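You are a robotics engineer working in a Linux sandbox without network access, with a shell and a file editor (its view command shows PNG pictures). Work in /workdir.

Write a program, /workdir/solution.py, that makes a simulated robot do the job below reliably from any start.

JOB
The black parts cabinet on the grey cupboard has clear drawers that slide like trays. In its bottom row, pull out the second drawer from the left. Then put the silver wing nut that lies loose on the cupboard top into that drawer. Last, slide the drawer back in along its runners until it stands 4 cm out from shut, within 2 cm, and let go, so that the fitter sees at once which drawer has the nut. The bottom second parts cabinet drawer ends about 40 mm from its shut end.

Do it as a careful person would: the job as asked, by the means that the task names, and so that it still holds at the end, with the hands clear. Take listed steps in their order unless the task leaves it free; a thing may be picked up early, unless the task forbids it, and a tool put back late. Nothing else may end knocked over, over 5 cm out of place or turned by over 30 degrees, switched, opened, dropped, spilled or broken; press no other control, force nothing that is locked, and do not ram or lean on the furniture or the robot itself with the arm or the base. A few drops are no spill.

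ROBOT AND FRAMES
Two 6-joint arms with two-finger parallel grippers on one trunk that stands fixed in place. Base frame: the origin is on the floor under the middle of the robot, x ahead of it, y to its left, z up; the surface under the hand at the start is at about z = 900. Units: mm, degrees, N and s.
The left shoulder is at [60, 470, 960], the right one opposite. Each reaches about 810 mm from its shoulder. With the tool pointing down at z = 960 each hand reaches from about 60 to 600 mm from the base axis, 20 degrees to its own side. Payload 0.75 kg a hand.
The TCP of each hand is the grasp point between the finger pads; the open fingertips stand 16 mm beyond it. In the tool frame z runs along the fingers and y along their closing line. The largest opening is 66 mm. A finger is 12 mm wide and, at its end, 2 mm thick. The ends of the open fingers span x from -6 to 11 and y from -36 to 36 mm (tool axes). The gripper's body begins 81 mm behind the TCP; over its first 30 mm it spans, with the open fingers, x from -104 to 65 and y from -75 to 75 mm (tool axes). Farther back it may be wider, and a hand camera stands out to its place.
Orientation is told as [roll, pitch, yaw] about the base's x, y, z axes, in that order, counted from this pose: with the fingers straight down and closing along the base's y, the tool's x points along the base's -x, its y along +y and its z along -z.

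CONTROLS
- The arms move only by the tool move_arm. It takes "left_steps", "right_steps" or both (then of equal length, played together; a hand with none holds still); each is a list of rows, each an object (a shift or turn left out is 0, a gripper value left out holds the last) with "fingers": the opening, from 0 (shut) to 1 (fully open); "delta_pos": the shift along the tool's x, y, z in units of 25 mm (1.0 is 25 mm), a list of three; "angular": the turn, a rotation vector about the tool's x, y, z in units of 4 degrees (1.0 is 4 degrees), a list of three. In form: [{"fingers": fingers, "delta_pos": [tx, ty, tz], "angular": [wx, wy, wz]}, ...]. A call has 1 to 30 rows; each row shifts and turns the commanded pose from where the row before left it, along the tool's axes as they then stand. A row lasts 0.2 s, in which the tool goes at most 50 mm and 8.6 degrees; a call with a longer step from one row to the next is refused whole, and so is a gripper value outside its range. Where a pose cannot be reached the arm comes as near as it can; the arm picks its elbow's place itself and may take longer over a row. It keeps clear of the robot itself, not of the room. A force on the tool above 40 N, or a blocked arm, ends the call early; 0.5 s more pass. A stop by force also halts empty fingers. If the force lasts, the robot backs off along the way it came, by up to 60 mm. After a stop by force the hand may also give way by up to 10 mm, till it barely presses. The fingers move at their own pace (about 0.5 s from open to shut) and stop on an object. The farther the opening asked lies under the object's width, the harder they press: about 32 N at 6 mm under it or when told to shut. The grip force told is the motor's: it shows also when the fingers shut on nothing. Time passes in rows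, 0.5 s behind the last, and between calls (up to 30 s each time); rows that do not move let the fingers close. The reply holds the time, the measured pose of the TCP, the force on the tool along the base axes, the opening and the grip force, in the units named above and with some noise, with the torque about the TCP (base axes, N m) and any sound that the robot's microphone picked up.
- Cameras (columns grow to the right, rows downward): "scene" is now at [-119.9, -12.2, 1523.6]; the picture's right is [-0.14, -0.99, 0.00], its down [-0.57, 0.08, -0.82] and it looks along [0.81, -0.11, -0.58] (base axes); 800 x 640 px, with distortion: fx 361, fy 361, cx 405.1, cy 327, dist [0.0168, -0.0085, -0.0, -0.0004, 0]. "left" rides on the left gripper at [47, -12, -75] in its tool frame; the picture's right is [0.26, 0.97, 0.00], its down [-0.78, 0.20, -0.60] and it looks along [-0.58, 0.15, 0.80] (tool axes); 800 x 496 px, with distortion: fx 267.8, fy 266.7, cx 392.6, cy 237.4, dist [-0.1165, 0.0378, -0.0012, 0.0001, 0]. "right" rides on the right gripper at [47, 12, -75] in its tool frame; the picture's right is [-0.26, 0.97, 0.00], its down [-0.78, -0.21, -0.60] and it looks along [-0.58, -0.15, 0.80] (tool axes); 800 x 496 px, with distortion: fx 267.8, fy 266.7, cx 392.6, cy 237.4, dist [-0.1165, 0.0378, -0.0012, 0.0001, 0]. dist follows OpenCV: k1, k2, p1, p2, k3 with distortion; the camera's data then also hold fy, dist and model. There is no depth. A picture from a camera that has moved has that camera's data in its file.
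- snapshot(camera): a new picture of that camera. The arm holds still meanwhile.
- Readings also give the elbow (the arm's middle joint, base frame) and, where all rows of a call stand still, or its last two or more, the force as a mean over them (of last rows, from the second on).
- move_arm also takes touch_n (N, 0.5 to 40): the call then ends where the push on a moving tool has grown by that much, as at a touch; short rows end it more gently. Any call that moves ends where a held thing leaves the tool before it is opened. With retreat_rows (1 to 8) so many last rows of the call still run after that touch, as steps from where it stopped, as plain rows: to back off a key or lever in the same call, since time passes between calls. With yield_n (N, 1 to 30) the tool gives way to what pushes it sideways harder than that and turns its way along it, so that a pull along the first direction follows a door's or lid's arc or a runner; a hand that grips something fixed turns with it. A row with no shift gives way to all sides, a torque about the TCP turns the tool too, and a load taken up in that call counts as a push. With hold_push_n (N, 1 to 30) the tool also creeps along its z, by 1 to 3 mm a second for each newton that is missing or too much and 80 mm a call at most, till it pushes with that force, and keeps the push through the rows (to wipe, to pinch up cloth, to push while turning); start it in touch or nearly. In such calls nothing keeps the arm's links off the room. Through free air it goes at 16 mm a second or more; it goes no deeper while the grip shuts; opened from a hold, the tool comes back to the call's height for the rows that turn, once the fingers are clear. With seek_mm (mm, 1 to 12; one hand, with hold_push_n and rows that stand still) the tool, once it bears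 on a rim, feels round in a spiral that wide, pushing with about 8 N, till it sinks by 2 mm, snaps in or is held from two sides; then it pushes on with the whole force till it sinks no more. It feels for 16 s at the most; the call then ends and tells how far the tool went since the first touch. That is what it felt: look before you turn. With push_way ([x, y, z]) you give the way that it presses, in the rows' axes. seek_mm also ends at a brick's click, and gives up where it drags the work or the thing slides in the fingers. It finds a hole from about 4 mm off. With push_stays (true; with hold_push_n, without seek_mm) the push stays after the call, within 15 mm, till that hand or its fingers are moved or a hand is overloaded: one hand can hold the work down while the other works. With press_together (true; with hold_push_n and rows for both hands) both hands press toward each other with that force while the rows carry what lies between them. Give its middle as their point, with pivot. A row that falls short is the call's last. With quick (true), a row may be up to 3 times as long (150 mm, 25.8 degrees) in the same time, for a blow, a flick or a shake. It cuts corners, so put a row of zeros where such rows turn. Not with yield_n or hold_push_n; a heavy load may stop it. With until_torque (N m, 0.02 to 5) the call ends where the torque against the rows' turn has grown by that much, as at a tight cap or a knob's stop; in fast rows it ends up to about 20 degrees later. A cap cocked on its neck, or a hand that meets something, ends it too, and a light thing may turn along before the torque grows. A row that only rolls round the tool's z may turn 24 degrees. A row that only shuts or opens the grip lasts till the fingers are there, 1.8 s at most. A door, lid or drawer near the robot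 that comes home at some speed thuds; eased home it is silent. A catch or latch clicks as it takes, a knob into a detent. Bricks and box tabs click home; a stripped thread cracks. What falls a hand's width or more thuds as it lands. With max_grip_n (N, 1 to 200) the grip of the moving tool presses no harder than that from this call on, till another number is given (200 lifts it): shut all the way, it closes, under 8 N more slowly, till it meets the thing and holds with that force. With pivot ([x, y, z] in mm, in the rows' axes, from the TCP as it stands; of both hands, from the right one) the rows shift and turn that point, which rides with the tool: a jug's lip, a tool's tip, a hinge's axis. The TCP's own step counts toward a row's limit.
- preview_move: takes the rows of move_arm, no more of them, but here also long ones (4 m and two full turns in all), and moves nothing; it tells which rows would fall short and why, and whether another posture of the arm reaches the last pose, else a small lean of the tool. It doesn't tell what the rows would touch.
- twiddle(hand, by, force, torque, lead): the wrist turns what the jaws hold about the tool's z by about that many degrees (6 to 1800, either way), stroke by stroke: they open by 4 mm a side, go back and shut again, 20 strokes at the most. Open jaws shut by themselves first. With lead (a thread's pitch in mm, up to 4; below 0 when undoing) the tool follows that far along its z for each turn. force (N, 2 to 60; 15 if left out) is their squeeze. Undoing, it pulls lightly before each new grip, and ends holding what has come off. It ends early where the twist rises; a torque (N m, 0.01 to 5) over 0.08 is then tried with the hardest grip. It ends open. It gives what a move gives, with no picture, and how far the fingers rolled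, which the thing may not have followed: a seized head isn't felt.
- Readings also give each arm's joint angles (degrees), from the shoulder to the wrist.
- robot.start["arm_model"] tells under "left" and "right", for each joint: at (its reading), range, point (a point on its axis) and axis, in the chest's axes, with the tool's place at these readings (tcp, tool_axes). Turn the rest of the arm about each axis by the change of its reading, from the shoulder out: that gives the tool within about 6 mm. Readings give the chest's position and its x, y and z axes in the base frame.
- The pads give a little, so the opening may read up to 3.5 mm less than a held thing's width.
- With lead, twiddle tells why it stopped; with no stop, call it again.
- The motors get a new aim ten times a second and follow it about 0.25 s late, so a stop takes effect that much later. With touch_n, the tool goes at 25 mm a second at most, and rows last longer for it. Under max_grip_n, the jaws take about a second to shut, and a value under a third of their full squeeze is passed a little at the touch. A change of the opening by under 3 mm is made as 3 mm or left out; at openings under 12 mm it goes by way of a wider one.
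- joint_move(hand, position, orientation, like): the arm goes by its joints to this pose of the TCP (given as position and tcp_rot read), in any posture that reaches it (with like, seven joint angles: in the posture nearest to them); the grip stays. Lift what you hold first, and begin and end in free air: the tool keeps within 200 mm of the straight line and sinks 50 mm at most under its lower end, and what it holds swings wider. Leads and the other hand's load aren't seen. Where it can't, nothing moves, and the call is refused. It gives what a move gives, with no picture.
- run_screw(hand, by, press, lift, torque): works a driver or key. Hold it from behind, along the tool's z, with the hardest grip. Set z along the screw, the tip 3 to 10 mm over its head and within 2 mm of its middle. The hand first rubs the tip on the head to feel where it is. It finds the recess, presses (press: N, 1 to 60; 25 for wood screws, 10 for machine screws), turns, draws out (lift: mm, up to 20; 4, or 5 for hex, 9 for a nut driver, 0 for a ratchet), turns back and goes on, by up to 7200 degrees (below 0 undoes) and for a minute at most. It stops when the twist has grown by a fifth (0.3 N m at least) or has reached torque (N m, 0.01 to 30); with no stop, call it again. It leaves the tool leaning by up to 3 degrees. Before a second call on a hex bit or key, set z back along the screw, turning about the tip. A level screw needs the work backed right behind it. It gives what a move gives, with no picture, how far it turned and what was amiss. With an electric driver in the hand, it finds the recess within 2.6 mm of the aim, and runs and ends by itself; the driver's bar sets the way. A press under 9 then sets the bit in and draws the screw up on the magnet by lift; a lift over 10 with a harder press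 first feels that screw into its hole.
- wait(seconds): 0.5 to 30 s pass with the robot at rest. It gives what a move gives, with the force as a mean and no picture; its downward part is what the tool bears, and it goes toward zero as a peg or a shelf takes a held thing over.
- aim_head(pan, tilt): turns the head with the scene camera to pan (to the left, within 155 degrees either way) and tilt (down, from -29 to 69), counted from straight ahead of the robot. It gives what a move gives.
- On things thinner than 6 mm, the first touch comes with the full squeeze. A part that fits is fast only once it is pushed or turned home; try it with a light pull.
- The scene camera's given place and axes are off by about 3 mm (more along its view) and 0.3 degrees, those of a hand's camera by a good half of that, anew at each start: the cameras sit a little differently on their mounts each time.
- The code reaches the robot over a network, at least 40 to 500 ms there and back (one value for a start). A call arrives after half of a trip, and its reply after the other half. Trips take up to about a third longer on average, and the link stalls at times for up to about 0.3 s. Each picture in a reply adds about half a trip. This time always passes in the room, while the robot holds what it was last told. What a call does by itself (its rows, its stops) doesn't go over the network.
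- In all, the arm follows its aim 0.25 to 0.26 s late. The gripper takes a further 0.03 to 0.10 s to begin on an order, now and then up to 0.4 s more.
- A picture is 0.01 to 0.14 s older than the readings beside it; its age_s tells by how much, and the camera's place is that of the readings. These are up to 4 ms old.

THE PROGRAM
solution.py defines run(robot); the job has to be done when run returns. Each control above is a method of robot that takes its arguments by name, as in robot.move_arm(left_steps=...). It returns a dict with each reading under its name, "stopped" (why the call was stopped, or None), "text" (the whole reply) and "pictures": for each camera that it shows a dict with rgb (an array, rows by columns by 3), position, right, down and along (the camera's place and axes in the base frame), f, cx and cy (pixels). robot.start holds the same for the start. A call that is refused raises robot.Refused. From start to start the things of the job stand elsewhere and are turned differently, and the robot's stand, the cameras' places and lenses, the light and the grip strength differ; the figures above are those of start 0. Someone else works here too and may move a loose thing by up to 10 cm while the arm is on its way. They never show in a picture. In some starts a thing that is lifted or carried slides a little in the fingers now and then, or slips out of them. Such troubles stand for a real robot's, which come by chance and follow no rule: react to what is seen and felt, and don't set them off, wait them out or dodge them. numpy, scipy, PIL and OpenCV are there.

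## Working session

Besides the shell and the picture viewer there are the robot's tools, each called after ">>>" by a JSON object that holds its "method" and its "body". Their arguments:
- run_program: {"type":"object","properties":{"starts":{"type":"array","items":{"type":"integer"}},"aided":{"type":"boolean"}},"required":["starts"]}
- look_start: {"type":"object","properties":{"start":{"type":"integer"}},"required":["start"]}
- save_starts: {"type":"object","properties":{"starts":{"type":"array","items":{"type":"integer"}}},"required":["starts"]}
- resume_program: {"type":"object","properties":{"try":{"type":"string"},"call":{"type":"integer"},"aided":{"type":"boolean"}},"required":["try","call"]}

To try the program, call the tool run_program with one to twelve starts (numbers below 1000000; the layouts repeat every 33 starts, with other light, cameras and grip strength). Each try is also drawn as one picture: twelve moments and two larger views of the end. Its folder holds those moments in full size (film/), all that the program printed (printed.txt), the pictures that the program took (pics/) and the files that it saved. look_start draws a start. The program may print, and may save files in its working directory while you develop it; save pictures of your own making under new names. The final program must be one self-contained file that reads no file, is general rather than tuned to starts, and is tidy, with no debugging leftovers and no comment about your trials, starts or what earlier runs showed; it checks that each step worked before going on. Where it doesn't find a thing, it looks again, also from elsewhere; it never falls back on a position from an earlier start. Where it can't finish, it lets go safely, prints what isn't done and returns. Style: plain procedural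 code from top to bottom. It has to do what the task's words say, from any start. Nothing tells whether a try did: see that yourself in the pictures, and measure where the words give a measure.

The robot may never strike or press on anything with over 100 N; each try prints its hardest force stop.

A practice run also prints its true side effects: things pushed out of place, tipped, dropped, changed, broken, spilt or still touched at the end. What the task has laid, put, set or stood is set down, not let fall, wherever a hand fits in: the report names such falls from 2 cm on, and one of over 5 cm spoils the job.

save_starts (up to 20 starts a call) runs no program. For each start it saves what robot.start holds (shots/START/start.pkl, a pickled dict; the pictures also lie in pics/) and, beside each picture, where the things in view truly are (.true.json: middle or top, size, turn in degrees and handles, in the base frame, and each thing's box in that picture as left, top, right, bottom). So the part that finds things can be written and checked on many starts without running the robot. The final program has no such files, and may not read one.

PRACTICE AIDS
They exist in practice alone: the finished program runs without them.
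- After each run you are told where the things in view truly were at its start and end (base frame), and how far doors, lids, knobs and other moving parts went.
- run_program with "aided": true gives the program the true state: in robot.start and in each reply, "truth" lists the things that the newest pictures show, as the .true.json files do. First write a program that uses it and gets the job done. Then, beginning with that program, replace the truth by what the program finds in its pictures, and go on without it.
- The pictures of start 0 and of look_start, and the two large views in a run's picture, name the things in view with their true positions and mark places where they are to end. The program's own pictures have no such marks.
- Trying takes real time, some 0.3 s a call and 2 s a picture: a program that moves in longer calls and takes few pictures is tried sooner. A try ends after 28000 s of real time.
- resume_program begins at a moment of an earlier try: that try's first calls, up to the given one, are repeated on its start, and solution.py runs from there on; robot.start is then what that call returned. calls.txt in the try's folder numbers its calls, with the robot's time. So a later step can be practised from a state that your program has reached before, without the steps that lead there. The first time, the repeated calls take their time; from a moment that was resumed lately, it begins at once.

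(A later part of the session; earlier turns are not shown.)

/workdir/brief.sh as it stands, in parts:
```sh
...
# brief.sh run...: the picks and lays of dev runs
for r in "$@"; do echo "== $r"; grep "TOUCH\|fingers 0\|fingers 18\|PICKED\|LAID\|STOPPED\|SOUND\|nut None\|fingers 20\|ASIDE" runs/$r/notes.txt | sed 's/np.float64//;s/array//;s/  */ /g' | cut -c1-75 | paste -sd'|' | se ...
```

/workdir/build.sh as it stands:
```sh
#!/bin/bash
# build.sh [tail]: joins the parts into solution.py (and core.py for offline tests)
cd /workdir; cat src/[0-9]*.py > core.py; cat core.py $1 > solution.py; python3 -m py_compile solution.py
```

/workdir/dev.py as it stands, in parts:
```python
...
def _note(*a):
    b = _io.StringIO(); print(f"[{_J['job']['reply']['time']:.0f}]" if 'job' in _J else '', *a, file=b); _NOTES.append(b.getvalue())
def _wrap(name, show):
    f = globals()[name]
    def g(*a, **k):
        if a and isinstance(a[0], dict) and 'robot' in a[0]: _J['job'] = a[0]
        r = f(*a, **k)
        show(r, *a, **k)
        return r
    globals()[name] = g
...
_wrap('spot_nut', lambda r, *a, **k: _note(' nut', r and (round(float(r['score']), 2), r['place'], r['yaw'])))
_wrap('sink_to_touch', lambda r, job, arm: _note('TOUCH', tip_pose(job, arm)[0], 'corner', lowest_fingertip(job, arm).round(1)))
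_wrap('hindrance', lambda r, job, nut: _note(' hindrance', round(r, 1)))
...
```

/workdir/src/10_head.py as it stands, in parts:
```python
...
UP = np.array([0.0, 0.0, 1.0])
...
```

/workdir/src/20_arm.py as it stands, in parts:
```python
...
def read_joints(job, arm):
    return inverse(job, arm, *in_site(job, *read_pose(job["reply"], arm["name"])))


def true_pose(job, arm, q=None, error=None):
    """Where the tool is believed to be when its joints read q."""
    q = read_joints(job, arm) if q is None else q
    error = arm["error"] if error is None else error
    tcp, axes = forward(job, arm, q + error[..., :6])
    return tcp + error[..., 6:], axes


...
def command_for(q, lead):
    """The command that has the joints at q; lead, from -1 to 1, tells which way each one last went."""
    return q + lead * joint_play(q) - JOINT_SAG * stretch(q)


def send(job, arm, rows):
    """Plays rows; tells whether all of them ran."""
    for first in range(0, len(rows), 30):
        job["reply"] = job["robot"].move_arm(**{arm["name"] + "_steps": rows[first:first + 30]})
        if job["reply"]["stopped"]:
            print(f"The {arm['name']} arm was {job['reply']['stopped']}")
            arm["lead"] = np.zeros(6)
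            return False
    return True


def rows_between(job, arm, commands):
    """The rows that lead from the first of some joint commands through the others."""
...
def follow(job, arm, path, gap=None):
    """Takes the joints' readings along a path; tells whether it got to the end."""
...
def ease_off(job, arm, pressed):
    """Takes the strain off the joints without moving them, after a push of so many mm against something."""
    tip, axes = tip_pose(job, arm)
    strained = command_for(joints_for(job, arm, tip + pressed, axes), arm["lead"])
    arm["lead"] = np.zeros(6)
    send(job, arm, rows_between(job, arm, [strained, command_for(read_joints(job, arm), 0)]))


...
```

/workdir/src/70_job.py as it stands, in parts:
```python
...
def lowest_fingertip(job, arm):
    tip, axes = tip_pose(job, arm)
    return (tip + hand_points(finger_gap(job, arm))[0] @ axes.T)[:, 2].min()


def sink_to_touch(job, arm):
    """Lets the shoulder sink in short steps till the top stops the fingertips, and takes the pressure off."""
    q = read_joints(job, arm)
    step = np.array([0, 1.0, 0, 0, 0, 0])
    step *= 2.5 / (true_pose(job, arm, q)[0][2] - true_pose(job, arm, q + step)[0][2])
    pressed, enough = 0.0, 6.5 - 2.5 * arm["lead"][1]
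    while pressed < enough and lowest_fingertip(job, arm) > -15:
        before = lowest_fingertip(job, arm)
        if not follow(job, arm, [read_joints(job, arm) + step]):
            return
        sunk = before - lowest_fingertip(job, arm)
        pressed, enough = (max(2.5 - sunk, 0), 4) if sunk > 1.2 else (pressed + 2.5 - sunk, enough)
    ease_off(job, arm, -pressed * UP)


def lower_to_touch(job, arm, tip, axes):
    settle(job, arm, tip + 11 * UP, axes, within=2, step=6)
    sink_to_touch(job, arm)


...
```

```bash
cd /workdir && python3 - <<'EOF'
s=open('dev.py').read()
s=s.replace("_wrap('sink_to_touch'","_wrap('match_nut', lambda r, *a: r['score'] > 0.45 and _note('      cand', round(float(r['score']), 2), r['place'][:2]))\n_wrap('sink_to_touch'")
open('dev.py','w').write(s)
EOF
./build.sh dev.py
```

```text
(no output)
```

>>> {"method": "run_program", "body": {"starts": [321,119,86,302], "aided": true}}

```text
start 321: the program ran to its end; ended at 240 s after 138 calls; force stops 0; side effects: none; picture: runs/025_start321/film.png
truly, at the start (base frame, mm): bottom second parts cabinet drawer middle [638.0, 19.0, 929.0], slid to 0.0 (shut 0.0, open 125.0); wing nut middle [419.0, -40.0, 910.0], turned 107.0 degrees; washer middle [614.0, 112.0, 1132.0], turned -76.0 degrees; nut middle [614.0, 22.0, 1135.0], turned -74.0 degrees; nut middle [614.0, 119.0, 1062.0], turned -57.0 degrees; washer middle [615.0, -176.0, 1132.0], turned -70.0 degrees; top left parts cabinet drawer middle [638.0, 116.0, 1148.0], slid to 0.0 (shut 0.0, open 125.0); second left parts cabinet drawer middle [638.0, 116.0, 1075.0], slid to 0.0 (shut 0.0, open 125.0); top second parts cabinet drawer middle [638.0, 19.0, 1148.0], slid to 0.0 (shut 0.0,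 open 125.0); top right parts cabinet drawer middle [638.0, -175.0, 1148.0], slid to 0.0 (shut 0.0, open 125.0); top third parts cabinet drawer middle [638.0, -78.0, 1148.0], slid to 0.0 (shut 0.0, open 125.0); second second parts cabinet drawer middle [638.0, 19.0, 1075.0], slid to 0.0 (shut 0.0, open 125.0); washer middle [659.0, 117.0, 1132.0], turned -64.0 degrees; second right parts cabinet drawer middle [638.0, -175.0, 1075.0], slid to 0.0 (shut 0.0, open 125.0); second third parts cabinet drawer middle [638.0, -78.0, 1075.0], slid to 0.0 (shut 0.0, open 125.0); nut middle [659.0, 19.0, 1135.0], turned -55.0 degrees
truly, at the end (base frame, mm): bottom second parts cabinet drawer middle [600.0, 19.0, 929.0], slid to 37.7 (shut 0.0, open 125.0); wing nut middle [598.0, 8.0, 921.0], turned 177.0 degrees; bottom second parts cabinet drawer inside top [602.0, 19.0, 912.0], turned -90.0 degrees; safety goggles middle [468.0, 480.0, 997.0], turned -100.0 degrees; measuring jug middle [495.0, -400.0, 972.0], turned -70.0 degrees; top tool cabinet drawer middle [419.0, 650.0, 872.0], slid to 0.0 (shut 0.0, open 375.0); torch middle [468.0, 800.0, 982.0], turned -70.0 degrees; second tool cabinet drawer middle [419.0, 650.0, 779.0], slid to 0.0 (shut 0.0, open 375.0)
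truly, parts that move: bottom second parts cabinet drawer slides from 0 (shut) to 125 (open) mm: 0 at the start, 0 to 124.7 on the way, 37.7 at the end; top left parts cabinet drawer slides from 0 (shut) to 125 (open) mm: 0 at the start, 0 to 0 on the way, 0 at the end; second left parts cabinet drawer slides from 0 (shut) to 125 (open) mm: 0 at the start, 0 to 0 on the way, 0 at the end; top second parts cabinet drawer slides from 0 (shut) to 125 (open) mm: 0 at the start, 0 to 0 on the way, 0 at the end; top right parts cabinet drawer slides from 0 (shut) to 125 (open) mm: 0 at the start, 0 to 0 on the way, 0 at the end; top third parts cabinet drawer slides from 0 (shut) to 125 (open) mm: 0 at the start, 0 to 0 on the way, 0 at the end; second second parts cabinet drawer slides from 0 (shut) to 125 (open) mm: 0 at the start, 0 to 0 on the way, 0 at the end; second right parts cabinet drawer slides from 0 (shut) to 125 (open) mm: 0 at the start, 0 to 0 on the way, 0 at the end
Done: the wing nut is in the drawer, which stands 40 mm out.

start 119: the program ran to its end; ended at 130 s after 86 calls; force stops 0; side effects: none; picture: runs/025_start119/film.png
truly, at the start (base frame, mm): bottom second parts cabinet drawer middle [638.0, -382.0, 929.0], slid to 0.0 (shut 0.0, open 125.0); wing nut middle [373.0, -485.0, 910.0], turned 160.0 degrees; bottom second parts cabinet drawer inside top [639.0, -382.0, 912.0], turned -90.0 degrees; torch middle [468.0, 400.0, 982.0], turned -70.0 degrees; nut middle [614.0, -378.0, 1135.0], turned -74.0 degrees; washer middle [614.0, -288.0, 1132.0], turned -76.0 degrees; top second parts cabinet drawer middle [638.0, -382.0, 1148.0], slid to 0.0 (shut 0.0, open 125.0); nut middle [614.0, -281.0, 1062.0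], turned -57.0 degrees; second second parts cabinet drawer middle [638.0, -382.0, 1075.0], slid to 0.0 (shut 0.0, open 125.0); top left parts cabinet drawer middle [638.0, -285.0, 1148.0], slid to 0.0 (shut 0.0, open 125.0); top third parts cabinet drawer middle [638.0, -479.0, 1148.0], slid to 0.0 (shut 0.0, open 125.0); nut middle [659.0, -381.0, 1135.0], turned -55.0 degrees; second left parts cabinet drawer middle [638.0, -285.0, 1075.0], slid to 0.0 (shut 0.0, open 125.0); second third parts cabinet drawer middle [638.0, -479.0, 1075.0], slid to 0.0 (shut 0.0, open 125.0); third second parts cabinet drawer middle [638.0, -382.0, 1002.0], slid to 0.0 (shut 0.0, open 125.0); washer middle [659.0, -284.0, 1132.0], turned -64.0 degrees
truly, at the end (base frame, mm): bottom second parts cabinet drawer middle [597.0, -382.0, 929.0], slid to 40.4 (shut 0.0, open 125.0); wing nut middle [596.0, -375.0, 921.0], turned 176.0 degrees; bottom second parts cabinet drawer inside top [599.0, -382.0, 912.0], turned -90.0 degrees; torch middle [468.0, 400.0, 982.0], turned -70.0 degrees; nut middle [614.0, -378.0, 1135.0], turned -74.0 degrees; washer middle [614.0, -576.0, 1132.0], turned -70.0 degrees; top third parts cabinet drawer middle [638.0, -479.0, 1148.0], slid to 0.0 (shut 0.0, open 125.0); top second parts cabinet drawer middle [638.0, -382.0, 1148.0], slid to 0.0 (shut 0.0, open 125.0); second third parts cabinet drawer middle [638.0, -479.0, 1075.0], slid to 0.0 (shut 0.0, open 125.0); top right parts cabinet drawer middle [638.0, -576.0, 1148.0], slid to 0.0 (shut 0.0, open 125.0); second second parts cabinet drawer middle [638.0, -382.0, 1075.0], slid to 0.0 (shut 0.0, open 125.0); washer middle [614.0, -288.0, 1132.0], turned -76.0 degrees; top tool cabinet drawer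 middle [419.0, 250.0, 872.0], slid to 0.0 (shut 0.0, open 375.0); second right parts cabinet drawer middle [638.0, -576.0, 1075.0], slid to 0.0 (shut 0.0, open 125.0); nut middle [659.0, -381.0, 1135.0], turned -55.0 degrees; third third parts cabinet drawer middle [638.0, -479.0, 1002.0], slid to 0.0 (shut 0.0, open 125.0)
truly, parts that move: bottom second parts cabinet drawer slides from 0 (shut) to 125 (open) mm: 0 at the start, 0 to 124.8 on the way, 40.4 at the end; top second parts cabinet drawer slides from 0 (shut) to 125 (open) mm: 0 at the start, 0 to 0 on the way, 0 at the end; second second parts cabinet drawer slides from 0 (shut) to 125 (open) mm: 0 at the start, 0 to 0 on the way, 0 at the end; top left parts cabinet drawer slides from 0 (shut) to 125 (open) mm: 0 at the start, 0 to 0 on the way, 0 at the end; top third parts cabinet drawer slides from 0 (shut) to 125 (open) mm: 0 at the start, 0 to 0 on the way, 0 at the end; second left parts cabinet drawer slides from 0 (shut) to 125 (open) mm: 0 at the start, 0 to 0 on the way, 0 at the end; second third parts cabinet drawer slides from 0 (shut) to 125 (open) mm: 0 at the start, 0 to 0 on the way, 0 at the end; third second parts cabinet drawer slides from 0 (shut) to 125 (open) mm: 0 at the start, 0 to 0 on the way, 0 at the end
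Done: the wing nut is in the drawer, which stands 41 mm out.

start 86: the program ran to its end; ended at 144 s after 77 calls; force stops 0; side effects: none; picture: runs/025_start86/film.png
truly, at the start (base frame, mm): bottom second parts cabinet drawer middle [638.0, -382.0, 929.0], slid to 0.0 (shut 0.0, open 125.0); wing nut middle [373.0, -485.0, 910.0], turned 160.0 degrees; torch middle [468.0, 400.0, 982.0], turned -70.0 degrees; washer middle [615.0, -576.0, 1132.0], turned -70.0 degrees; nut middle [614.0, -378.0, 1135.0], turned -74.0 degrees; top third parts cabinet drawer middle [638.0, -478.0, 1148.0], slid to 0.0 (shut 0.0, open 125.0); second third parts cabinet drawer middle [638.0, -478.0, 1075.0], slid to 0.0 (shut 0.0, open 125.0); top right parts cabinet drawer middle [638.0, -575.0, 1148.0], slid to 0.0 (shut 0.0, open 125.0); top second parts cabinet drawer middle [638.0, -382.0, 1148.0], slid to 0.0 (shut 0.0, open 125.0); second right parts cabinet drawer middle [638.0, -575.0, 1075.0], slid to 0.0 (shut 0.0, open 125.0); second second parts cabinet drawer middle [638.0, -382.0, 1075.0], slid to 0.0 (shut 0.0, open 125.0); washer middle [660.0, -573.0, 1132.0], turned -60.0 degrees; third third parts cabinet drawer middle [638.0, -478.0, 1002.0], slid to 0.0 (shut 0.0, open 125.0); nut middle [659.0, -381.0, 1135.0], turned -55.0 degrees; third right parts cabinet drawer middle [638.0, -575.0, 1002.0], slid to 0.0 (shut 0.0, open 125.0); third second parts cabinet drawer middle [638.0, -382.0, 1002.0], slid to 0.0 (shut 0.0, open 125.0)
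truly, at the end (base frame, mm): bottom second parts cabinet drawer middle [603.0, -382.0, 929.0], slid to 34.9 (shut 0.0, open 125.0); wing nut middle [603.0, -377.0, 921.0], turned -180.0 degrees; bottom second parts cabinet drawer inside top [605.0, -382.0, 912.0], turned -90.0 degrees; torch middle [468.0, 400.0, 982.0], turned -70.0 degrees; washer middle [615.0, -576.0, 1132.0], turned -70.0 degrees; nut middle [614.0, -378.0, 1135.0], turned -74.0 degrees; top third parts cabinet drawer middle [638.0, -478.0, 1148.0], slid to 0.0 (shut 0.0, open 125.0); second third parts cabinet drawer middle [638.0, -478.0, 1075.0], slid to 0.0 (shut 0.0, open 125.0); top right parts cabinet drawer middle [638.0, -575.0, 1148.0], slid to 0.0 (shut 0.0, open 125.0); top second parts cabinet drawer middle [638.0, -382.0, 1148.0], slid to 0.0 (shut 0.0, open 125.0); second right parts cabinet drawer middle [638.0, -575.0, 1075.0], slid to 0.0 (shut 0.0, open 125.0); second second parts cabinet drawer middle [638.0, -382.0, 1075.0], slid to 0.0 (shut 0.0, open 125.0); top tool cabinet drawer middle [419.0, 250.0, 872.0], slid to 0.0 (shut 0.0, open 375.0); washer middle [614.0, -288.0, 1132.0], turned -76.0 degrees; washer middle [660.0, -573.0, 1132.0], turned -60.0 degrees; third third parts cabinet drawer middle [638.0, -478.0, 1002.0], slid to 0.0 (shut 0.0, open 125.0)
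truly, parts that move: bottom second parts cabinet drawer slides from 0 (shut) to 125 (open) mm: 0 at the start, 0 to 122.4 on the way, 34.9 at the end; top third parts cabinet drawer slides from 0 (shut) to 125 (open) mm: 0 at the start, 0 to 0 on the way, 0 at the end; second third parts cabinet drawer slides from 0 (shut) to 125 (open) mm: 0 at the start, 0 to 0 on the way, 0 at the end; top right parts cabinet drawer slides from 0 (shut) to 125 (open) mm: 0 at the start, 0 to 0 on the way, 0 at the end; top second parts cabinet drawer slides from 0 (shut) to 125 (open) mm: 0 at the start, 0 to 0 on the way, 0 at the end; second right parts cabinet drawer slides from 0 (shut) to 125 (open) mm: 0 at the start, 0 to 0 on the way, 0 at the end; second second parts cabinet drawer slides from 0 (shut) to 125 (open) mm: 0 at the start, 0 to 0 on the way, 0 at the end; third third parts cabinet drawer slides from 0 (shut) to 125 (open) mm: 0 at the start, 0 to 0 on the way, 0 at the end
Done: the wing nut is in the drawer, which stands 39 mm out.

start 302: the program ran to its end; ended at 191 s after 120 calls; force stops 0; side effects: none; picture: runs/025_start302/film.png
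truly, at the start (base frame, mm): bottom second parts cabinet drawer middle [638.0, -82.0, 929.0], slid to 0.0 (shut 0.0, open 125.0); wing nut middle [459.0, -145.0, 910.0], turned 62.0 degrees; bottom second parts cabinet drawer inside top [639.0, -82.0, 912.0], turned -90.0 degrees; safety goggles middle [468.0, 380.0, 997.0], turned -100.0 degrees; top tool cabinet drawer middle [419.0, 550.0, 872.0], slid to 0.0 (shut 0.0, open 375.0); washer middle [614.0, -276.0, 1132.0], turned -70.0 degrees; torch middle [468.0, 700.0, 982.0], turned -70.0 degrees; nut middle [614.0, -78.0, 1135.0], turned -74.0 degrees; top third parts cabinet drawer middle [638.0, -179.0, 1148.0], slid to 0.0 (shut 0.0, open 125.0); second third parts cabinet drawer middle [638.0, -179.0, 1075.0], slid to 0.0 (shut 0.0, open 125.0); top right parts cabinet drawer middle [638.0, -276.0, 1148.0], slid to 0.0 (shut 0.0, open 125.0); top second parts cabinet drawer middle [638.0, -82.0, 1148.0], slid to 0.0 (shut 0.0, open 125.0); second right parts cabinet drawer middle [638.0, -276.0, 1075.0], slid to 0.0 (shut 0.0, open 125.0); second second parts cabinet drawer middle [638.0, -82.0, 1075.0], slid to 0.0 (shut 0.0, open 125.0); washer middle [659.0, -273.0, 1132.0], turned -60.0 degrees; third third parts cabinet drawer middle [638.0, -179.0, 1002.0], slid to 0.0 (shut 0.0, open 125.0)
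truly, at the end (base frame, mm): bottom second parts cabinet drawer middle [603.0, -82.0, 929.0], slid to 34.8 (shut 0.0, open 125.0); wing nut middle [602.0, -82.0, 921.0], turned 4.0 degrees; bottom second parts cabinet drawer inside top [605.0, -82.0, 912.0], turned -90.0 degrees; safety goggles middle [468.0, 380.0, 997.0], turned -100.0 degrees; measuring jug middle [514.0, -500.0, 972.0], turned -70.0 degrees; top tool cabinet drawer middle [419.0, 550.0, 872.0], slid to 0.0 (shut 0.0, open 375.0); torch middle [468.0, 700.0, 982.0], turned -70.0 degrees; washer middle [614.0, -276.0, 1132.0], turned -70.0 degrees; top right parts cabinet drawer middle [638.0, -276.0, 1148.0], slid to 0.0 (shut 0.0, open 125.0); second right parts cabinet drawer middle [638.0, -276.0, 1075.0], slid to 0.0 (shut 0.0, open 125.0); second tool cabinet drawer middle [419.0, 550.0, 779.0], slid to 0.0 (shut 0.0, open 375.0); washer middle [659.0, -273.0, 1132.0], turned -60.0 degrees; flat screwdriver middle [628.0, 600.0, 975.0], turned -85.0 degrees; third right parts cabinet drawer middle [638.0, -276.0, 1002.0], slid to 0.0 (shut 0.0, open 125.0)
truly, parts that move: bottom second parts cabinet drawer slides from 0 (shut) to 125 (open) mm: 0 at the start, 0 to 123 on the way, 34.8 at the end; top tool cabinet drawer slides from 0 (shut) to 375 (open) mm: 0 at the start, 0 to 0 on the way, 0 at the end; top third parts cabinet drawer slides from 0 (shut) to 125 (open) mm: 0 at the start, 0 to 0 on the way, 0 at the end; second third parts cabinet drawer slides from 0 (shut) to 125 (open) mm: 0 at the start, 0 to 0 on the way, 0 at the end; top right parts cabinet drawer slides from 0 (shut) to 125 (open) mm: 0 at the start, 0 to 0 on the way, 0 at the end; top second parts cabinet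 drawer slides from 0 (shut) to 125 (open) mm: 0 at the start, 0 to 0 on the way, 0 at the end; second right parts cabinet drawer slides from 0 (shut) to 125 (open) mm: 0 at the start, 0 to 0 on the way, 0 at the end; second second parts cabinet drawer slides from 0 (shut) to 125 (open) mm: 0 at the start, 0 to 0 on the way, 0 at the end
Done: the wing nut is in the drawer, which stands 40 mm out.
```

```bash
cd /workdir && for r in 025_start321 025_start119 025_start86 025_start302; do echo == $r; grep "scene\|cand\| nut \|PICKED\|LAID\|ASIDE\|SLID\|STOP" runs/$r/notes.txt | sed 's/np.float64//;s/array//;s/  */ /g' | cut -c1-75 | grep -v " nut (" | paste -sd'|' | sed 's/|\[[0-9]*\] scene/\nscene/g'; done
```

```text
== 025_start321
[8] scene 0 Tout 0.0 Tnut [419. -40. 910.] y107.0 t0
scene 1 Tout 0.0 Tnut [-149.5 -59.8 8.7] y107.0 t0|[13] cand 0.87 [-149.9 -58.7]|[28] cand 0.79 [-148.6 -59.8]|[35] cand 0.82 [-147.6 -59.1]|[47] cand 0.75 [-155.5 -44.2]|[72] PICKED (([-146.6, -61.6, 2. , 0.5, -26.2, -69.7]), 36.0, (1.2))|[93] ASIDE [-208.1 86. 2. 0.5 -26.2 -7. 2.3 -11.2 -5.5]
scene 7 Tout 0.0 Tnut [-192.5 85.2 8.7] y171.0 t0|[100] cand 0.85 [-192.1 89.1]|[134] SLID 125.0 125.0
scene 12 Tout 124.7 Tnut [-192.5 85.2 8.7] y171.0 t0|[142] cand 0.86 [-193.4 88.8]|[154] cand 0.8 [-192.1 87.1]|[157] cand 0.84 [-193.7 88. ]|[166] cand 0.78 [-193.6 86.2]|[177] PICKED (([-192. , 88.1, 2. , 1.5, -16.2, -2.5]), 36.0, (0.2))|[201] LAID True [-56.6 -10.9 20. -9. -32.2 0.7]|[201] cand 0.82 [-56.8 -11. ]|[229] SLID 40.0 39.7
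== 025_start119
[4] scene 0 Tout 0.0 Tnut [ 373. -485. 910.] y160.0 t0
scene 1 Tout 0.0 Tnut [-196.3 -101.7 9.8] y160.0 t0|[9] cand 0.79 [-197.4 -102.3]|[9] cand 0.77 [-196.6 -104.7]|[38] SLID 125.0 125.0
scene 7 Tout 124.8 Tnut [-196.3 -101.7 9.8] y160.0 t0|[45] cand 0.78 [-197.3 -103.5]|[45] cand 0.76 [-196.6 -104.7]|[55] cand 0.78 [-194.6 -104.4]|[57] cand 0.83 [-194. -105.9]|[65] cand 0.84 [-193.9 -106.5]|[82] PICKED (([-192.6, -106.4, 2. , -0.2, -14.8, -17.7]), 36.0, (0.0))|[98] LAID True [-57.6 3. 20.7 2.6 -31.2 -1.1]|[98] cand 0.84 [-55.6 5.8]|[121] SLID 40.0 41.3
== 025_start86
[4] scene 0 Tout 0.0 Tnut [ 373. -485. 910.] y160.0 t0
scene 1 Tout 0.0 Tnut [-195.8 -114.1 12.8] y160.0 t0|[10] cand 0.8 [-191.4 -106.8]|[10] cand 0.79 [-190.6 -107.9]|[44] SLID 125.0 124.6
scene 7 Tout 122.3 Tnut [-195.8 -114.1 12.8] y160.0 t0|[52] cand 0.79 [-190.5 -107.5]|[52] cand 0.78 [-190.6 -107.9]|[63] cand 0.75 [-195. -106.4]|[67] cand 0.82 [-195.4 -107.1]|[76] cand 0.82 [-199.5 -105.5]|[87] PICKED (([-194. , -107.5, 2. , -0.2, -14.8, -17.7]), 36.0, (0.0))|[109] LAID True [-55.1 3.5 19.7 5. -31.8 -2.5]|[109] cand 0.84 [-52.2 2.8]|[134] SLID 40.0 38.6
== 025_start302
[5] scene 0 Tout 0.0 Tnut [ 459. -145. 910.] y62.0 t0
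scene 1 Tout 0.0 Tnut [-99.2 -68.4 12.6] y62.0 t0|[10] cand 0.83 [-104.5 -63.5]|[23] cand 0.8 [-108. -61.9]|[26] cand 0.84 [-109.6 -63.5]|[35] cand 0.86 [-113.5 -67.2]|[52] PICKED (([-108.6, -62. , 2. , -0.4, -17.6, 58.3]), 36.0, (0.5))|[67] ASIDE [-205.2 84.3 2. -0.4 -17.6 1.8 0.1 -14.4 1.8]
scene 7 Tout 0.0 Tnut [-189.2 79.6 12.6] y2.0 t0|[74] cand 0.8 [-197.8 87.1]|[103] SLID 125.0 125.0
scene 12 Tout 122.5 Tnut [-189.2 79.6 12.6] y2.0 t0|[110] cand 0.8 [-196.4 86.2]|[122] cand 0.75 [-198.9 82.6]|[126] cand 0.83 [-200.3 82.8]|[134] cand 0.82 [-204.6 82.5]|[144] PICKED (([-198.3, 82.9, 2. , 1.8, -18.4, -3. ]), 36.0, (0.2))|[163] LAID True [-53.2 -1.6 20.2 -2.6 -34.2 1.2]|[163] cand 0.85 [-53.8 -1.7]|[182] SLID 40.0 40.2
```

```bash
cd /workdir && sed 's/np.float64//;s/array//;s/  */ /g' runs/025_start321/notes.txt | cut -c1-150 | sed -n 14,90p
```

```text
[30] move 11 [-147.7 -62.3 28. ] miss [ 1.4 -0.4 1.5] lead [-1. 1. 1.] F [ 3. -4. 7.]
[31] nudge 12 miss [ 0.7 -0.3 -2.4] lead [-1. 1. 1.] F [-7. 9. -1.]
[32] nudge 13 miss [-0.4 1. -1.7] lead [-1. 1. -1.] F [-15. 22. -6.]
[33] nudge 14 miss [ 0.6 -0.5 2.1] lead [-1. 1. -1.] F [-16. 21. -5.]
[34] nudge 15 miss [-0.4 0.6 -4.3] lead [-1. 1. 1.] F [ 8. -9. 4.]
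[35] nudge 16 miss [-0.3 0.1 1.2] lead [-1. 1. -1.] F [-15. 20. -5.]
[35] look 4 l tip [-148.2 -62.2 29.3] gap 36.1 Tout 0.0 Tnut [-149.5 -59.8 8.7] y107.0 t0
[35] cand 0.82 [-147.6 -59.1]
[35] nut (0.82, ([-147.6, -59.1, 5. ]), 102)
[38] move 18 [-146.6 -61.6 13. ] miss [ 0.5 -1.8 5. ] lead [1. 1. 1.] F [ 3. -4. 6.]
[39] nudge 19 miss [-0.6 -0.3 -4.5] lead [1. 1. 1.] F [ 5. -7. 6.]
[40] nudge 20 miss [-1.1 0.9 -3.8] lead [ 1. 1. -1.] F [-13. 17. -4.]
[42] nudge 21 miss [-0.1 -0.7 4.8] lead [ 1. 1. -1.] F [-10. 12. -2.]
[42] nudge 22 miss [ 0.3 0.6 -3.4] lead [1. 1. 1.] F [ 6. -9. 5.]
[44] nudge 23 miss [0.4 0.3 0.3] lead [ 1. 1. -1.] F [-14. 18. -5.]
[44] sink 11.7 [-16. 21. -4.]
[46] sink 11.3 [-12. 14. -0.]
[47] ease [-146. -61. 17.6] [-2. 3. -3.]
[47] TOUCH [-146. -61. 17.6] corner 15.1
[47] look 5 l tip [-146. -61. 17.6] gap 36.1 Tout 0.0 Tnut [-149.5 -59.8 8.7] y107.0 t0
[47] cand 0.75 [-155.5 -44.2]
[47] nut (0.75, ([-155.5, -44.2, 20.1]), 102)
[49] move 28 [-154.5 -46.7 24.6] miss [-0.5 -1.1 1.7] lead [ 1. -1. 1.] F [ 16. -23. 2.]
[50] nudge 29 miss [ 0.6 -0.5 0.6] lead [ 1. -1. 1.] F [ 16. -22. 2.]
[52] sink 19.1 [ 3. -5. 6.]
[53] sink 12.9 [-9. 11. -0.]
[54] sink 13.0 [ 3. -4. 6.]
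[55] sink 11.6 [ 3. -3. 6.]
[56] sink 6.0 [-11. 13. -1.]
[57] sink 5.5 [-1. 2. 5.]
[58] sink 2.8 [-2. 3. 4.]
[59] sink 1.7 [ 3. -5. 7.]
[60] sink -0.5 [-7. 8. 4.]
[61] sink -0.4 [-12. 14. 1.]
[62] sink -0.5 [-7. 8. 6.]
[63] ease [-154.3 -43.4 5.2] [-12. 16. -4.]
[63] TOUCH [-154.3 -43.4 5.2] corner 2.9
[64] fingers 18.0 -> 18.0 0.1 tip [-154.4 -43.8 5.7]
[66] sink -0.6 [-8. 10. 5.]
[67] sink -0.6 [-1. 1. 9.]
[68] sink -0.6 [ 3. -2. 10.]
[69] ease [-154.1 -44.9 1.8] [ 2. -1. -1.]
[69] TOUCH [-154.1 -44.9 1.8] corner -0.5
[70] fingers 0 -> 2.0 27.5 tip [-154.2 -44.1 1.9]
[72] move 48 [-154.2 -44.1 41.9] miss [-1.9 1.2 -4. ] lead [ 0. -1. -1.] F [-0. 0. -8.]
[72] PICKED (([-146.6, -61.6, 2. , 0.5, -26.2, -69.7]), 36.0, (1.2))
[77] travel 49 l [-208.1 86. 42. ] [ 0. -26. -7.] miss [-2.7 -1.3 0.9] q [-61. -65. 84. 25. 58. -63.]
[77] look 6 l tip [-214.5 84.9 42.4] gap 2.0 Tout 0.0 Tnut [-198.5 81.2 48.7] y172.0 t3
[80] move 51 [-208.1 86. 13. ] miss [ 1.4 -0.1 2.5] lead [1. 1. 1.] F [ 1. -4. 6.]
[81] nudge 52 miss [-0.6 -0.1 0.3] lead [-1. 1. 1.] F [ 3. -4. 7.]
[82] sink 7.3 [ 2. -2. 6.]
[83] sink 5.3 [ 2. -3. 7.]
[84] sink 1.0 [-3. 4. 2.]
[85] sink -0.2 [-0. 4. 4.]
[86] sink -0.3 [-2. 5. 6.]
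[87] sink -0.3 [-2. 1. 10.]
[88] ease [-210.6 89.5 2.4] [-5. 10. -4.]
[88] TOUCH [-210.6 89.5 2.4] corner -0.1
[91] fingers 36.0 -> 35.9 0.0 tip [-210.2 89.1 3. ]
[93] move 61 [-210.2 89.1 53. ] miss [ 0.5 -1.8 -2.1] lead [ 0. -1. -1.] F [-1. 0. -9.]
[93] ASIDE [-208.1 86. 2. 0.5 -26.2 -7. 2.3 -11.2 -5.5]
[99] travel 62 l [-304.1 453.3 253.8] [ 0. 0. -1.] miss [ 1.4 -1.7 0.5] q [ -0. -103. 81. -1. 111. 2.]
[100] scene 7 Tout 0.0 Tnut [-192.5 85.2 8.7] y171.0 t0
[100] cand 0.85 [-192.1 89.1]
[100] nut (0.85, ([-192.1, 89.1, 5. ]), 168)
[100] hindrance 0.0
[113] travel 66 l [-60. 0. 63.5] [ 0. -58. 0.] miss [-3.1 3.1 -6.6] q [-60. -40. 55. 61. 57. -85.]
[113] look 8 l tip [-62.4 5.6 56.4] gap 66.0 Tout 0.0 Tnut [-192.5 85.2 8.7] y171.0 t0
[116] move 68 [-34. 0. 43.5] miss [ 0.1 -0.1 -1.9] lead [ 1. 1. -1.] F [-15. 19. 0.]
[116] nudge 69 miss [ 0.7 -0.5 -1.9] lead [ 1. 1. -1.] F [-6. 8. 0.]
[118] nudge 70 miss [-0.4 -0.6 1. ] lead [-1. 1. -1.] F [-14. 20. -0.]
[118] look 9 l tip [-34.8 -0.6 44.4] gap 66.0 Tout 0.0 Tnut [-192.5 85.2 8.7] y171.0 t0
[120] move 72 [-16. 0. 43.5] miss [-0.5 2. -0.7] lead [ 1. 1. -1.] F [-14. 20. -0.]
[121] nudge 73 miss [ 0.3 -0. 0.3] lead [ 1. 1. -1.] F [-10. 12. 2.]
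[122] nudge 74 miss [-1.5 -0.6 1.3] lead [ 1. 1. -1.] F [-16. 20. -0.]
[124] fingers 40.0 -> 55.4 26.6 tip [-11. 0. 44.8]
[128] move 76 [-135. 0. 44.8] miss [3.6 1.6 0.6] lead [-1. -1. 1.] F [ 10. -16. -4.]
```

```bash
cd /workdir && python3 - <<'EOF'
import glob, re
for f in sorted(glob.glob('runs/01[1-5]*/notes.txt') + glob.glob('runs/02*/notes.txt')):
    seq=[]; out=[]; last=None
    for l in open(f):
        m=re.search(r'sink (-?[\d.]+) \[\s*(-?[\d.]+)\s+(-?[\d.]+)\s+(-?[\d.]+)', l)
        if m: seq.append(f'{float(m[1]):.0f}/{float(m[4]):.0f}')
        elif 'TOUCH' in l: out.append(' '.join(seq[-5:])); seq=[]
        elif 'fingers 0 ->' in l: out.append('G'+l.split('->')[1].split()[0])
        elif 'ASIDE' in l: out.append('A')
    print(f[5:-10].replace('start',''), ' | '.join(out))
EOF
```

```text
011_16  |  | G0.2 |  |  | G1.9
011_21  | G11.5
011_27  | G0.0 |  | G11.5
011_28  |  | G11.5 |  | A |  | G11.7
011_32  | G11.5 |  | A |  | G11.5
011_7  |  | G11.8 |  | A |  |  | G11.8
012_35 4/1 2/2 0/6 -1/3 -1/9 | -2/1 -2/10 -2/10 | G11.5 | 5/5 2/-2 0/6 0/6 0/8 | A | 10/6 5/-0 5/7 5/4 | 7/6 5/8 4/8 4/7 | G11.5
012_43 6/6 3/6 -1/2 -2/7 -2/6 | 0/4 -1/7 -1/6 -1/12 | G11.7
012_49 4/-1 3/4 -2/-0 -3/4 -3/5 | -2/5 -3/1 -3/7 | G11.7 | 7/4 3/-0 2/5 1/2 1/4 | A | 8/5 5/6 3/1 3/8 3/9 | 4/2 4/6 4/6 | G11.7
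012_52 7/2 6/6 2/-2 2/8 2/12 | 2/2 2/10 2/3 | G11.7 | 6/3 3/1 3/5 3/2 | A | 8/6 4/0 4/2 4/7 | 4/-2 4/4 4/2 | G11.7
012_60 5/2 3/7 2/0 2/7 | 12/5 7/-3 7/3 6/5 | 5/5 3/-0 3/2 3/6 | G11.8 | 8/5 6/6 4/5 4/11 4/14 | A | 10/6 6/3 4/4 4/7 4/9 | 4/5 4/7 4/13 | G11.5
012_63 6/6 3/3 2/6 0/5 0/7 | 0/1 0/6 0/6 | G11.8
013_10 4/3 1/2 0/2 0/6 0/9 | 0/2 0/9 0/6 | G11.8 | 12/2 11/2 | A
013_11 8/7 4/3 3/5 3/7 3/9 | 7/1 4/1 3/1 3/2 3/4 | 3/3 3/8 3/12 | G1.9
013_2 -0/1 -1/4 -3/5 -3/10 -3/9 | -0/6 -3/5 -3/4 -3/9 | -3/7 -3/5 -3/7 | G11.6
013_4 6/3 6/6 4/4 4/8 4/5 | 3/6 3/7 3/10 | G11.6
013_6 4/5 1/5 -0/5 -0/0 -0/6 | 1/4 1/4 1/5 | G13.1 | 6/2 4/6 2/2 2/7 2/8 | A | 9/3 6/2 5/7 5/7 5/9 | 10/1 6/-2 5/2 5/1 5/3 | 5/2 5/5 5/12 | G11.8
013_8 5/5 2/2 1/6 -0/1 -0/9 | -0/1 -0/7 -0/4 | G11.5 | 11/-5 10/0 10/4 | A | 10/1 8/-2 8/4 7/6 | 6/-2 5/4 4/7 3/1 3/6 | 3/6 3/0 3/7 | G11.5
015_113 8/7 3/4 1/4 1/8 1/6 | 8/7 3/3 1/4 1/7 1/10 | 1/2 1/6 1/10 | G11.7 | 10/7 6/3 3/1 3/6 3/5 | A | 10/7 7/6 3/-1 3/10 3/10 | 3/4 3/3 3/5 | G11.7
015_119 6/7 4/5 1/4 1/9 1/11 | 6/8 2/3 1/2 0/12 0/18 | 1/2 0/10 0/17 0/22 | G11.5
015_128 11/-0 11/2 | 5/4 2/3 -0/2 -0/4 -0/8 | -0/0 -0/7 -1/8 | G1.8 | 8/7 6/7 1/-0 1/4 1/4 | A | 5/-1 5/8 5/13 | 12/6 10/6 5/0 5/2 5/6 | 7/3 5/-0 5/10 5/4 | G11.4
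015_130 9/5 6/5 3/5 3/8 2/6 | 2/2 2/7 2/8 2/13 | G11.5 | 8/6 3/-2 3/1 3/1 | A | 6/6 5/1 5/6 5/8 | 5/10 5/1 5/6 | G11.5
015_53 8/4 5/7 4/8 4/5 4/12 | 3/3 3/8 3/10 3/18 | G11.7
015_86 4/1 4/6 3/13 | 10/4 6/4 5/6 4/4 4/8 | 3/2 3/9 3/12 | G11.5
021_17 6/4 6/5 6/7 | 12/2 9/1 7/0 6/3 6/3 | 6/5 6/2 6/5 | G1.9
021_205 3/3 1/4 -1/4 -1/0 -1/4 | -1/4 -1/6 -1/4 | G11.5 | 6/2 0/-2 -1/3 -1/2 -1/7 | A | 11/1 10/2 8/3 8/2 8/6 | 12/-0 9/-0 8/-0 8/9 8/4 | 8/1 8/4 8/9 | G11.5
021_222 6/6 -1/-4 -2/4 -2/3 -2/8 | -2/2 -2/0 -2/8 | G11.4 | 6/4 4/5 1/7 1/6 1/9 | A | 4/5 1/3 -0/6 -0/9 -0/13 | -0/6 -0/7 -0/8 | G11.7
022_20 8/5 5/6 3/7 3/8 3/14 | 3/7 3/13 3/21 | G11.8
022_24  |  |  | G11.5 |  | A |  |  |  | G11.5
022_7 0/-4 0/5 -1/5 -1/1 -1/6 | 7/5 4/6 -1/1 -1/10 -1/1 | -0/2 -1/-0 -1/6 -1/2 | G11.8 | 9/4 6/5 5/1 5/1 | A | 5/8 2/2 -1/5 -1/-1 -1/4 | 2/4 0/5 -1/2 -2/10 -2/8 | -2/3 -2/12 -2/2 | G11.8 | 6/6 1/1 -1/6 -1/3 -1/6 | A | 7/7 4/2 4/8 4/2 | 4/3 4/3 4/6 | G11.5 | 4/6 1/1 -0/2 -1/7 -1/2 | -1/2 -1/3 -1/2 | G7.9
022_9 4/4 2/6 -0/3 -0/7 -0/7 | -0/3 -0/7 -0/4 | G11.2 | 7/8 2/-2 2/4 2/8 | A | 2/-1 1/5 -2/4 -2/7 -2/2 | -2/5 -2/10 -2/5 | G11.6
025_119 5/3 2/3 1/7 1/4 0/16 | 4/6 1/7 -0/8 -0/11 -0/15 | 0/12 -0/12 -0/16 | G11.5
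025_302 5/-0 4/6 3/2 3/6 3/12 | 10/6 6/2 4/0 4/7 3/5 | 5/5 3/2 3/7 3/13 | G11.5 | 8/5 7/1 7/7 | A | 8/7 6/6 4/2 4/6 4/8 | 4/1 4/11 4/6 | G11.5
025_321 12/-4 11/-0 | 3/4 2/7 -0/4 -0/1 -0/6 | -1/5 -1/9 -1/10 | G2.0 | 5/7 1/2 -0/4 -0/6 -0/10 | A | 9/6 7/7 2/2 2/4 2/9 | 2/4 2/6 2/11 | G11.9
025_86 10/8 5/-0 4/4 4/10 | 4/4 4/11 4/15 | G11.5
```

```bash
cd /workdir && python3 - <<'EOF'
import glob, re, numpy as np
E=[];G=[]
for f in sorted(glob.glob('runs/01[2-5]*/notes.txt') + glob.glob('runs/02*/notes.txt')):
    last=None
    for l in open(f):
        m=re.search(r'sink (-?[\d.]+) ', l)
        if m: last=float(m[1])
        elif 'ease [' in l: F=re.findall(r'-?[\d.]+', l.split('ease')[1]); fz=float(F[5])
        elif 'TOUCH' in l and last is not None:
            c=float(l.split('corner')[1]); z=float(re.findall(r'-?[\d.]+', l.split('TOUCH')[1])[2]); rise=c-last; E.append((rise,fz))
        elif 'fingers 0 ->' in l and last is not None:
            z2=float(re.findall(r'-?[\d.]+', l.split('tip')[1])[2]); G.append((round(rise+z2-z,1), float(l.split('->')[1].split()[0]), f[5:-10]))
E=np.array(E); print(len(E), np.percentile(E[:,0],[0,25,50,75,90,100]).round(1), 'Fz', np.percentile(E[:,1],[0,25,50,75,100]))
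print(sorted(G, reverse=True))
EOF
grep -n "ease_off" src/*.py
```

```text
124 [-0.8  0.2  1.   2.3  3.3  5.9] Fz [-7. -5. -4. -3.  3.]
[(7.6, 1.9, '021_start17'), (6.9, 11.8, '022_start7'), (5.3, 11.5, '022_start7'), (3.9, 11.7, '012_start52'), (3.4, 1.8, '015_start128'), (3.3, 11.7, '012_start52'), (3.3, 11.5, '021_start205'), (3.3, 7.9, '022_start7'), (3.1, 13.1, '013_start6'), (3.1, 11.4, '021_start222'), (2.7, 11.5, '012_start35'), (2.5, 11.7, '012_start49'), (2.4, 11.6, '022_start9'), (2.4, 11.2, '022_start9'), (2.3, 11.5, '025_start302'), (2.3, 11.4, '015_start128'), (2.0, 11.8, '012_start63'), (1.9, 11.8, '012_start60'), (1.9, 11.5, '015_start130'), (1.7, 11.5, '013_start8'), (1.6, 11.5, '015_start130'), (1.5, 11.5, '013_start8'), (1.4, 11.8, '022_start7'), (1.4, 11.7, '015_start113'), (1.3, 11.8, '013_start6'), (1.3, 11.6, '013_start4'), (1.3, 11.5, '012_start35'), (1.1, 11.5, '015_start119'), (0.9, 11.7, '015_start113'), (0.9, 11.5, '021_start205'), (0.8, 11.5, '025_start86'), (0.8, 1.9, '013_start11'), (0.7, 11.5, '012_start60'), (0.6, 11.5, '025_start302'), (0.5, 11.5, '025_start119'), (0.4, 11.7, '021_start222'), (0.4, 11.5, '015_start86'), (0.3, 11.8, '022_start20'), (0.3, 11.7, '015_start53'), (0.3, 11.7, '012_start49'), (0.2, 11.6, '013_start2'), (0.2, 2.0, '025_start321'), (0.1, 11.7, '012_start43'), (0.0, 11.8, '013_start10'), (-0.1, 11.9, '025_start321')]
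src/20_arm.py:210:def ease_off(job, arm, pressed):
src/70_job.py:87:    ease_off(job, arm, -pressed * UP)
```

```bash
cd /workdir && python3 - <<'EOF'
p='src/20_arm.py'; s=open(p).read()
s=s.replace('''    arm["lead"] = np.zeros(6)
    send(job, arm, rows_between(job, arm, [strained, command_for(read_joints(job, arm), 0)]))
''','''    arm["lead"] = arm["lead"] / 2
    send(job, arm, rows_between(job, arm, [strained, command_for(read_joints(job, arm), arm["lead"])]))
''')
open(p,'w').write(s)
p='src/70_job.py'; s=open(p).read()
old=s[s.index('def sink_to_touch'):s.index('def lower_to_touch')]
new='''def sink_to_touch(job, arm):
    """Lets the shoulder sink in short steps till the top stops the fingertips, and takes the pressure off.

    Friction can stop the shoulder too, so a stop well above the top is tried with a little more push.
    """
    q = read_joints(job, arm)
    step = np.array([0, 1.0, 0, 0, 0, 0])
    step *= 2.5 / (true_pose(job, arm, q)[0][2] - true_pose(job, arm, q + step)[0][2])
    pressed, enough, height = 0.0, 6.5 - 2.5 * arm["lead"][1], lowest_fingertip(job, arm)
    while pressed < enough + np.clip(height - 6, 0, 5) and height > -15:
        if not follow(job, arm, [read_joints(job, arm) + step]):
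            return
        sunk, height = height - lowest_fingertip(job, arm), lowest_fingertip(job, arm)
        pressed, enough = (max(2.5 - sunk, 0), 4) if sunk > 1.2 else (pressed + 2.5 - sunk, enough)
    ease_off(job, arm, -pressed * UP)


'''
s=s.replace(old,new); open(p,'w').write(s)
EOF
./build.sh dev.py; cat > touch.py <<'EOF'
import glob, re, sys
for f in sorted(sum([glob.glob(f'runs/{a}*/notes.txt') for a in sys.argv[1:]], [])):
    seq=[]; out=[]
    for l in open(f):
        m=re.search(r'sink (-?[\d.]+) \[\s*(-?[\d.]+)\s+(-?[\d.]+)\s+(-?[\d.]+)', l)
        if m: seq.append(f'{float(m[1]):.0f}/{float(m[4]):.0f}')
        elif 'ease [' in l: fz=re.findall(r'-?[\d.]+', l.split('ease')[1])[5]
        elif 'TOUCH' in l: out.append(' '.join(seq[-4:]) + f" >{l.split('corner')[1].strip()}/{fz}"); seq=[]
        elif 'fingers 0 ->' in l: out.append('G'+l.split('->')[1].split()[0])
        elif 'ASIDE' in l: out.append('A')
        elif 'STOPPED' in l: out.append('STOP')
        elif 'LAID' in l: out.append(l.split()[2])
    print(f[5:-10].replace('start',''), ' | '.join(out))
EOF
```

```text
(no output)
```

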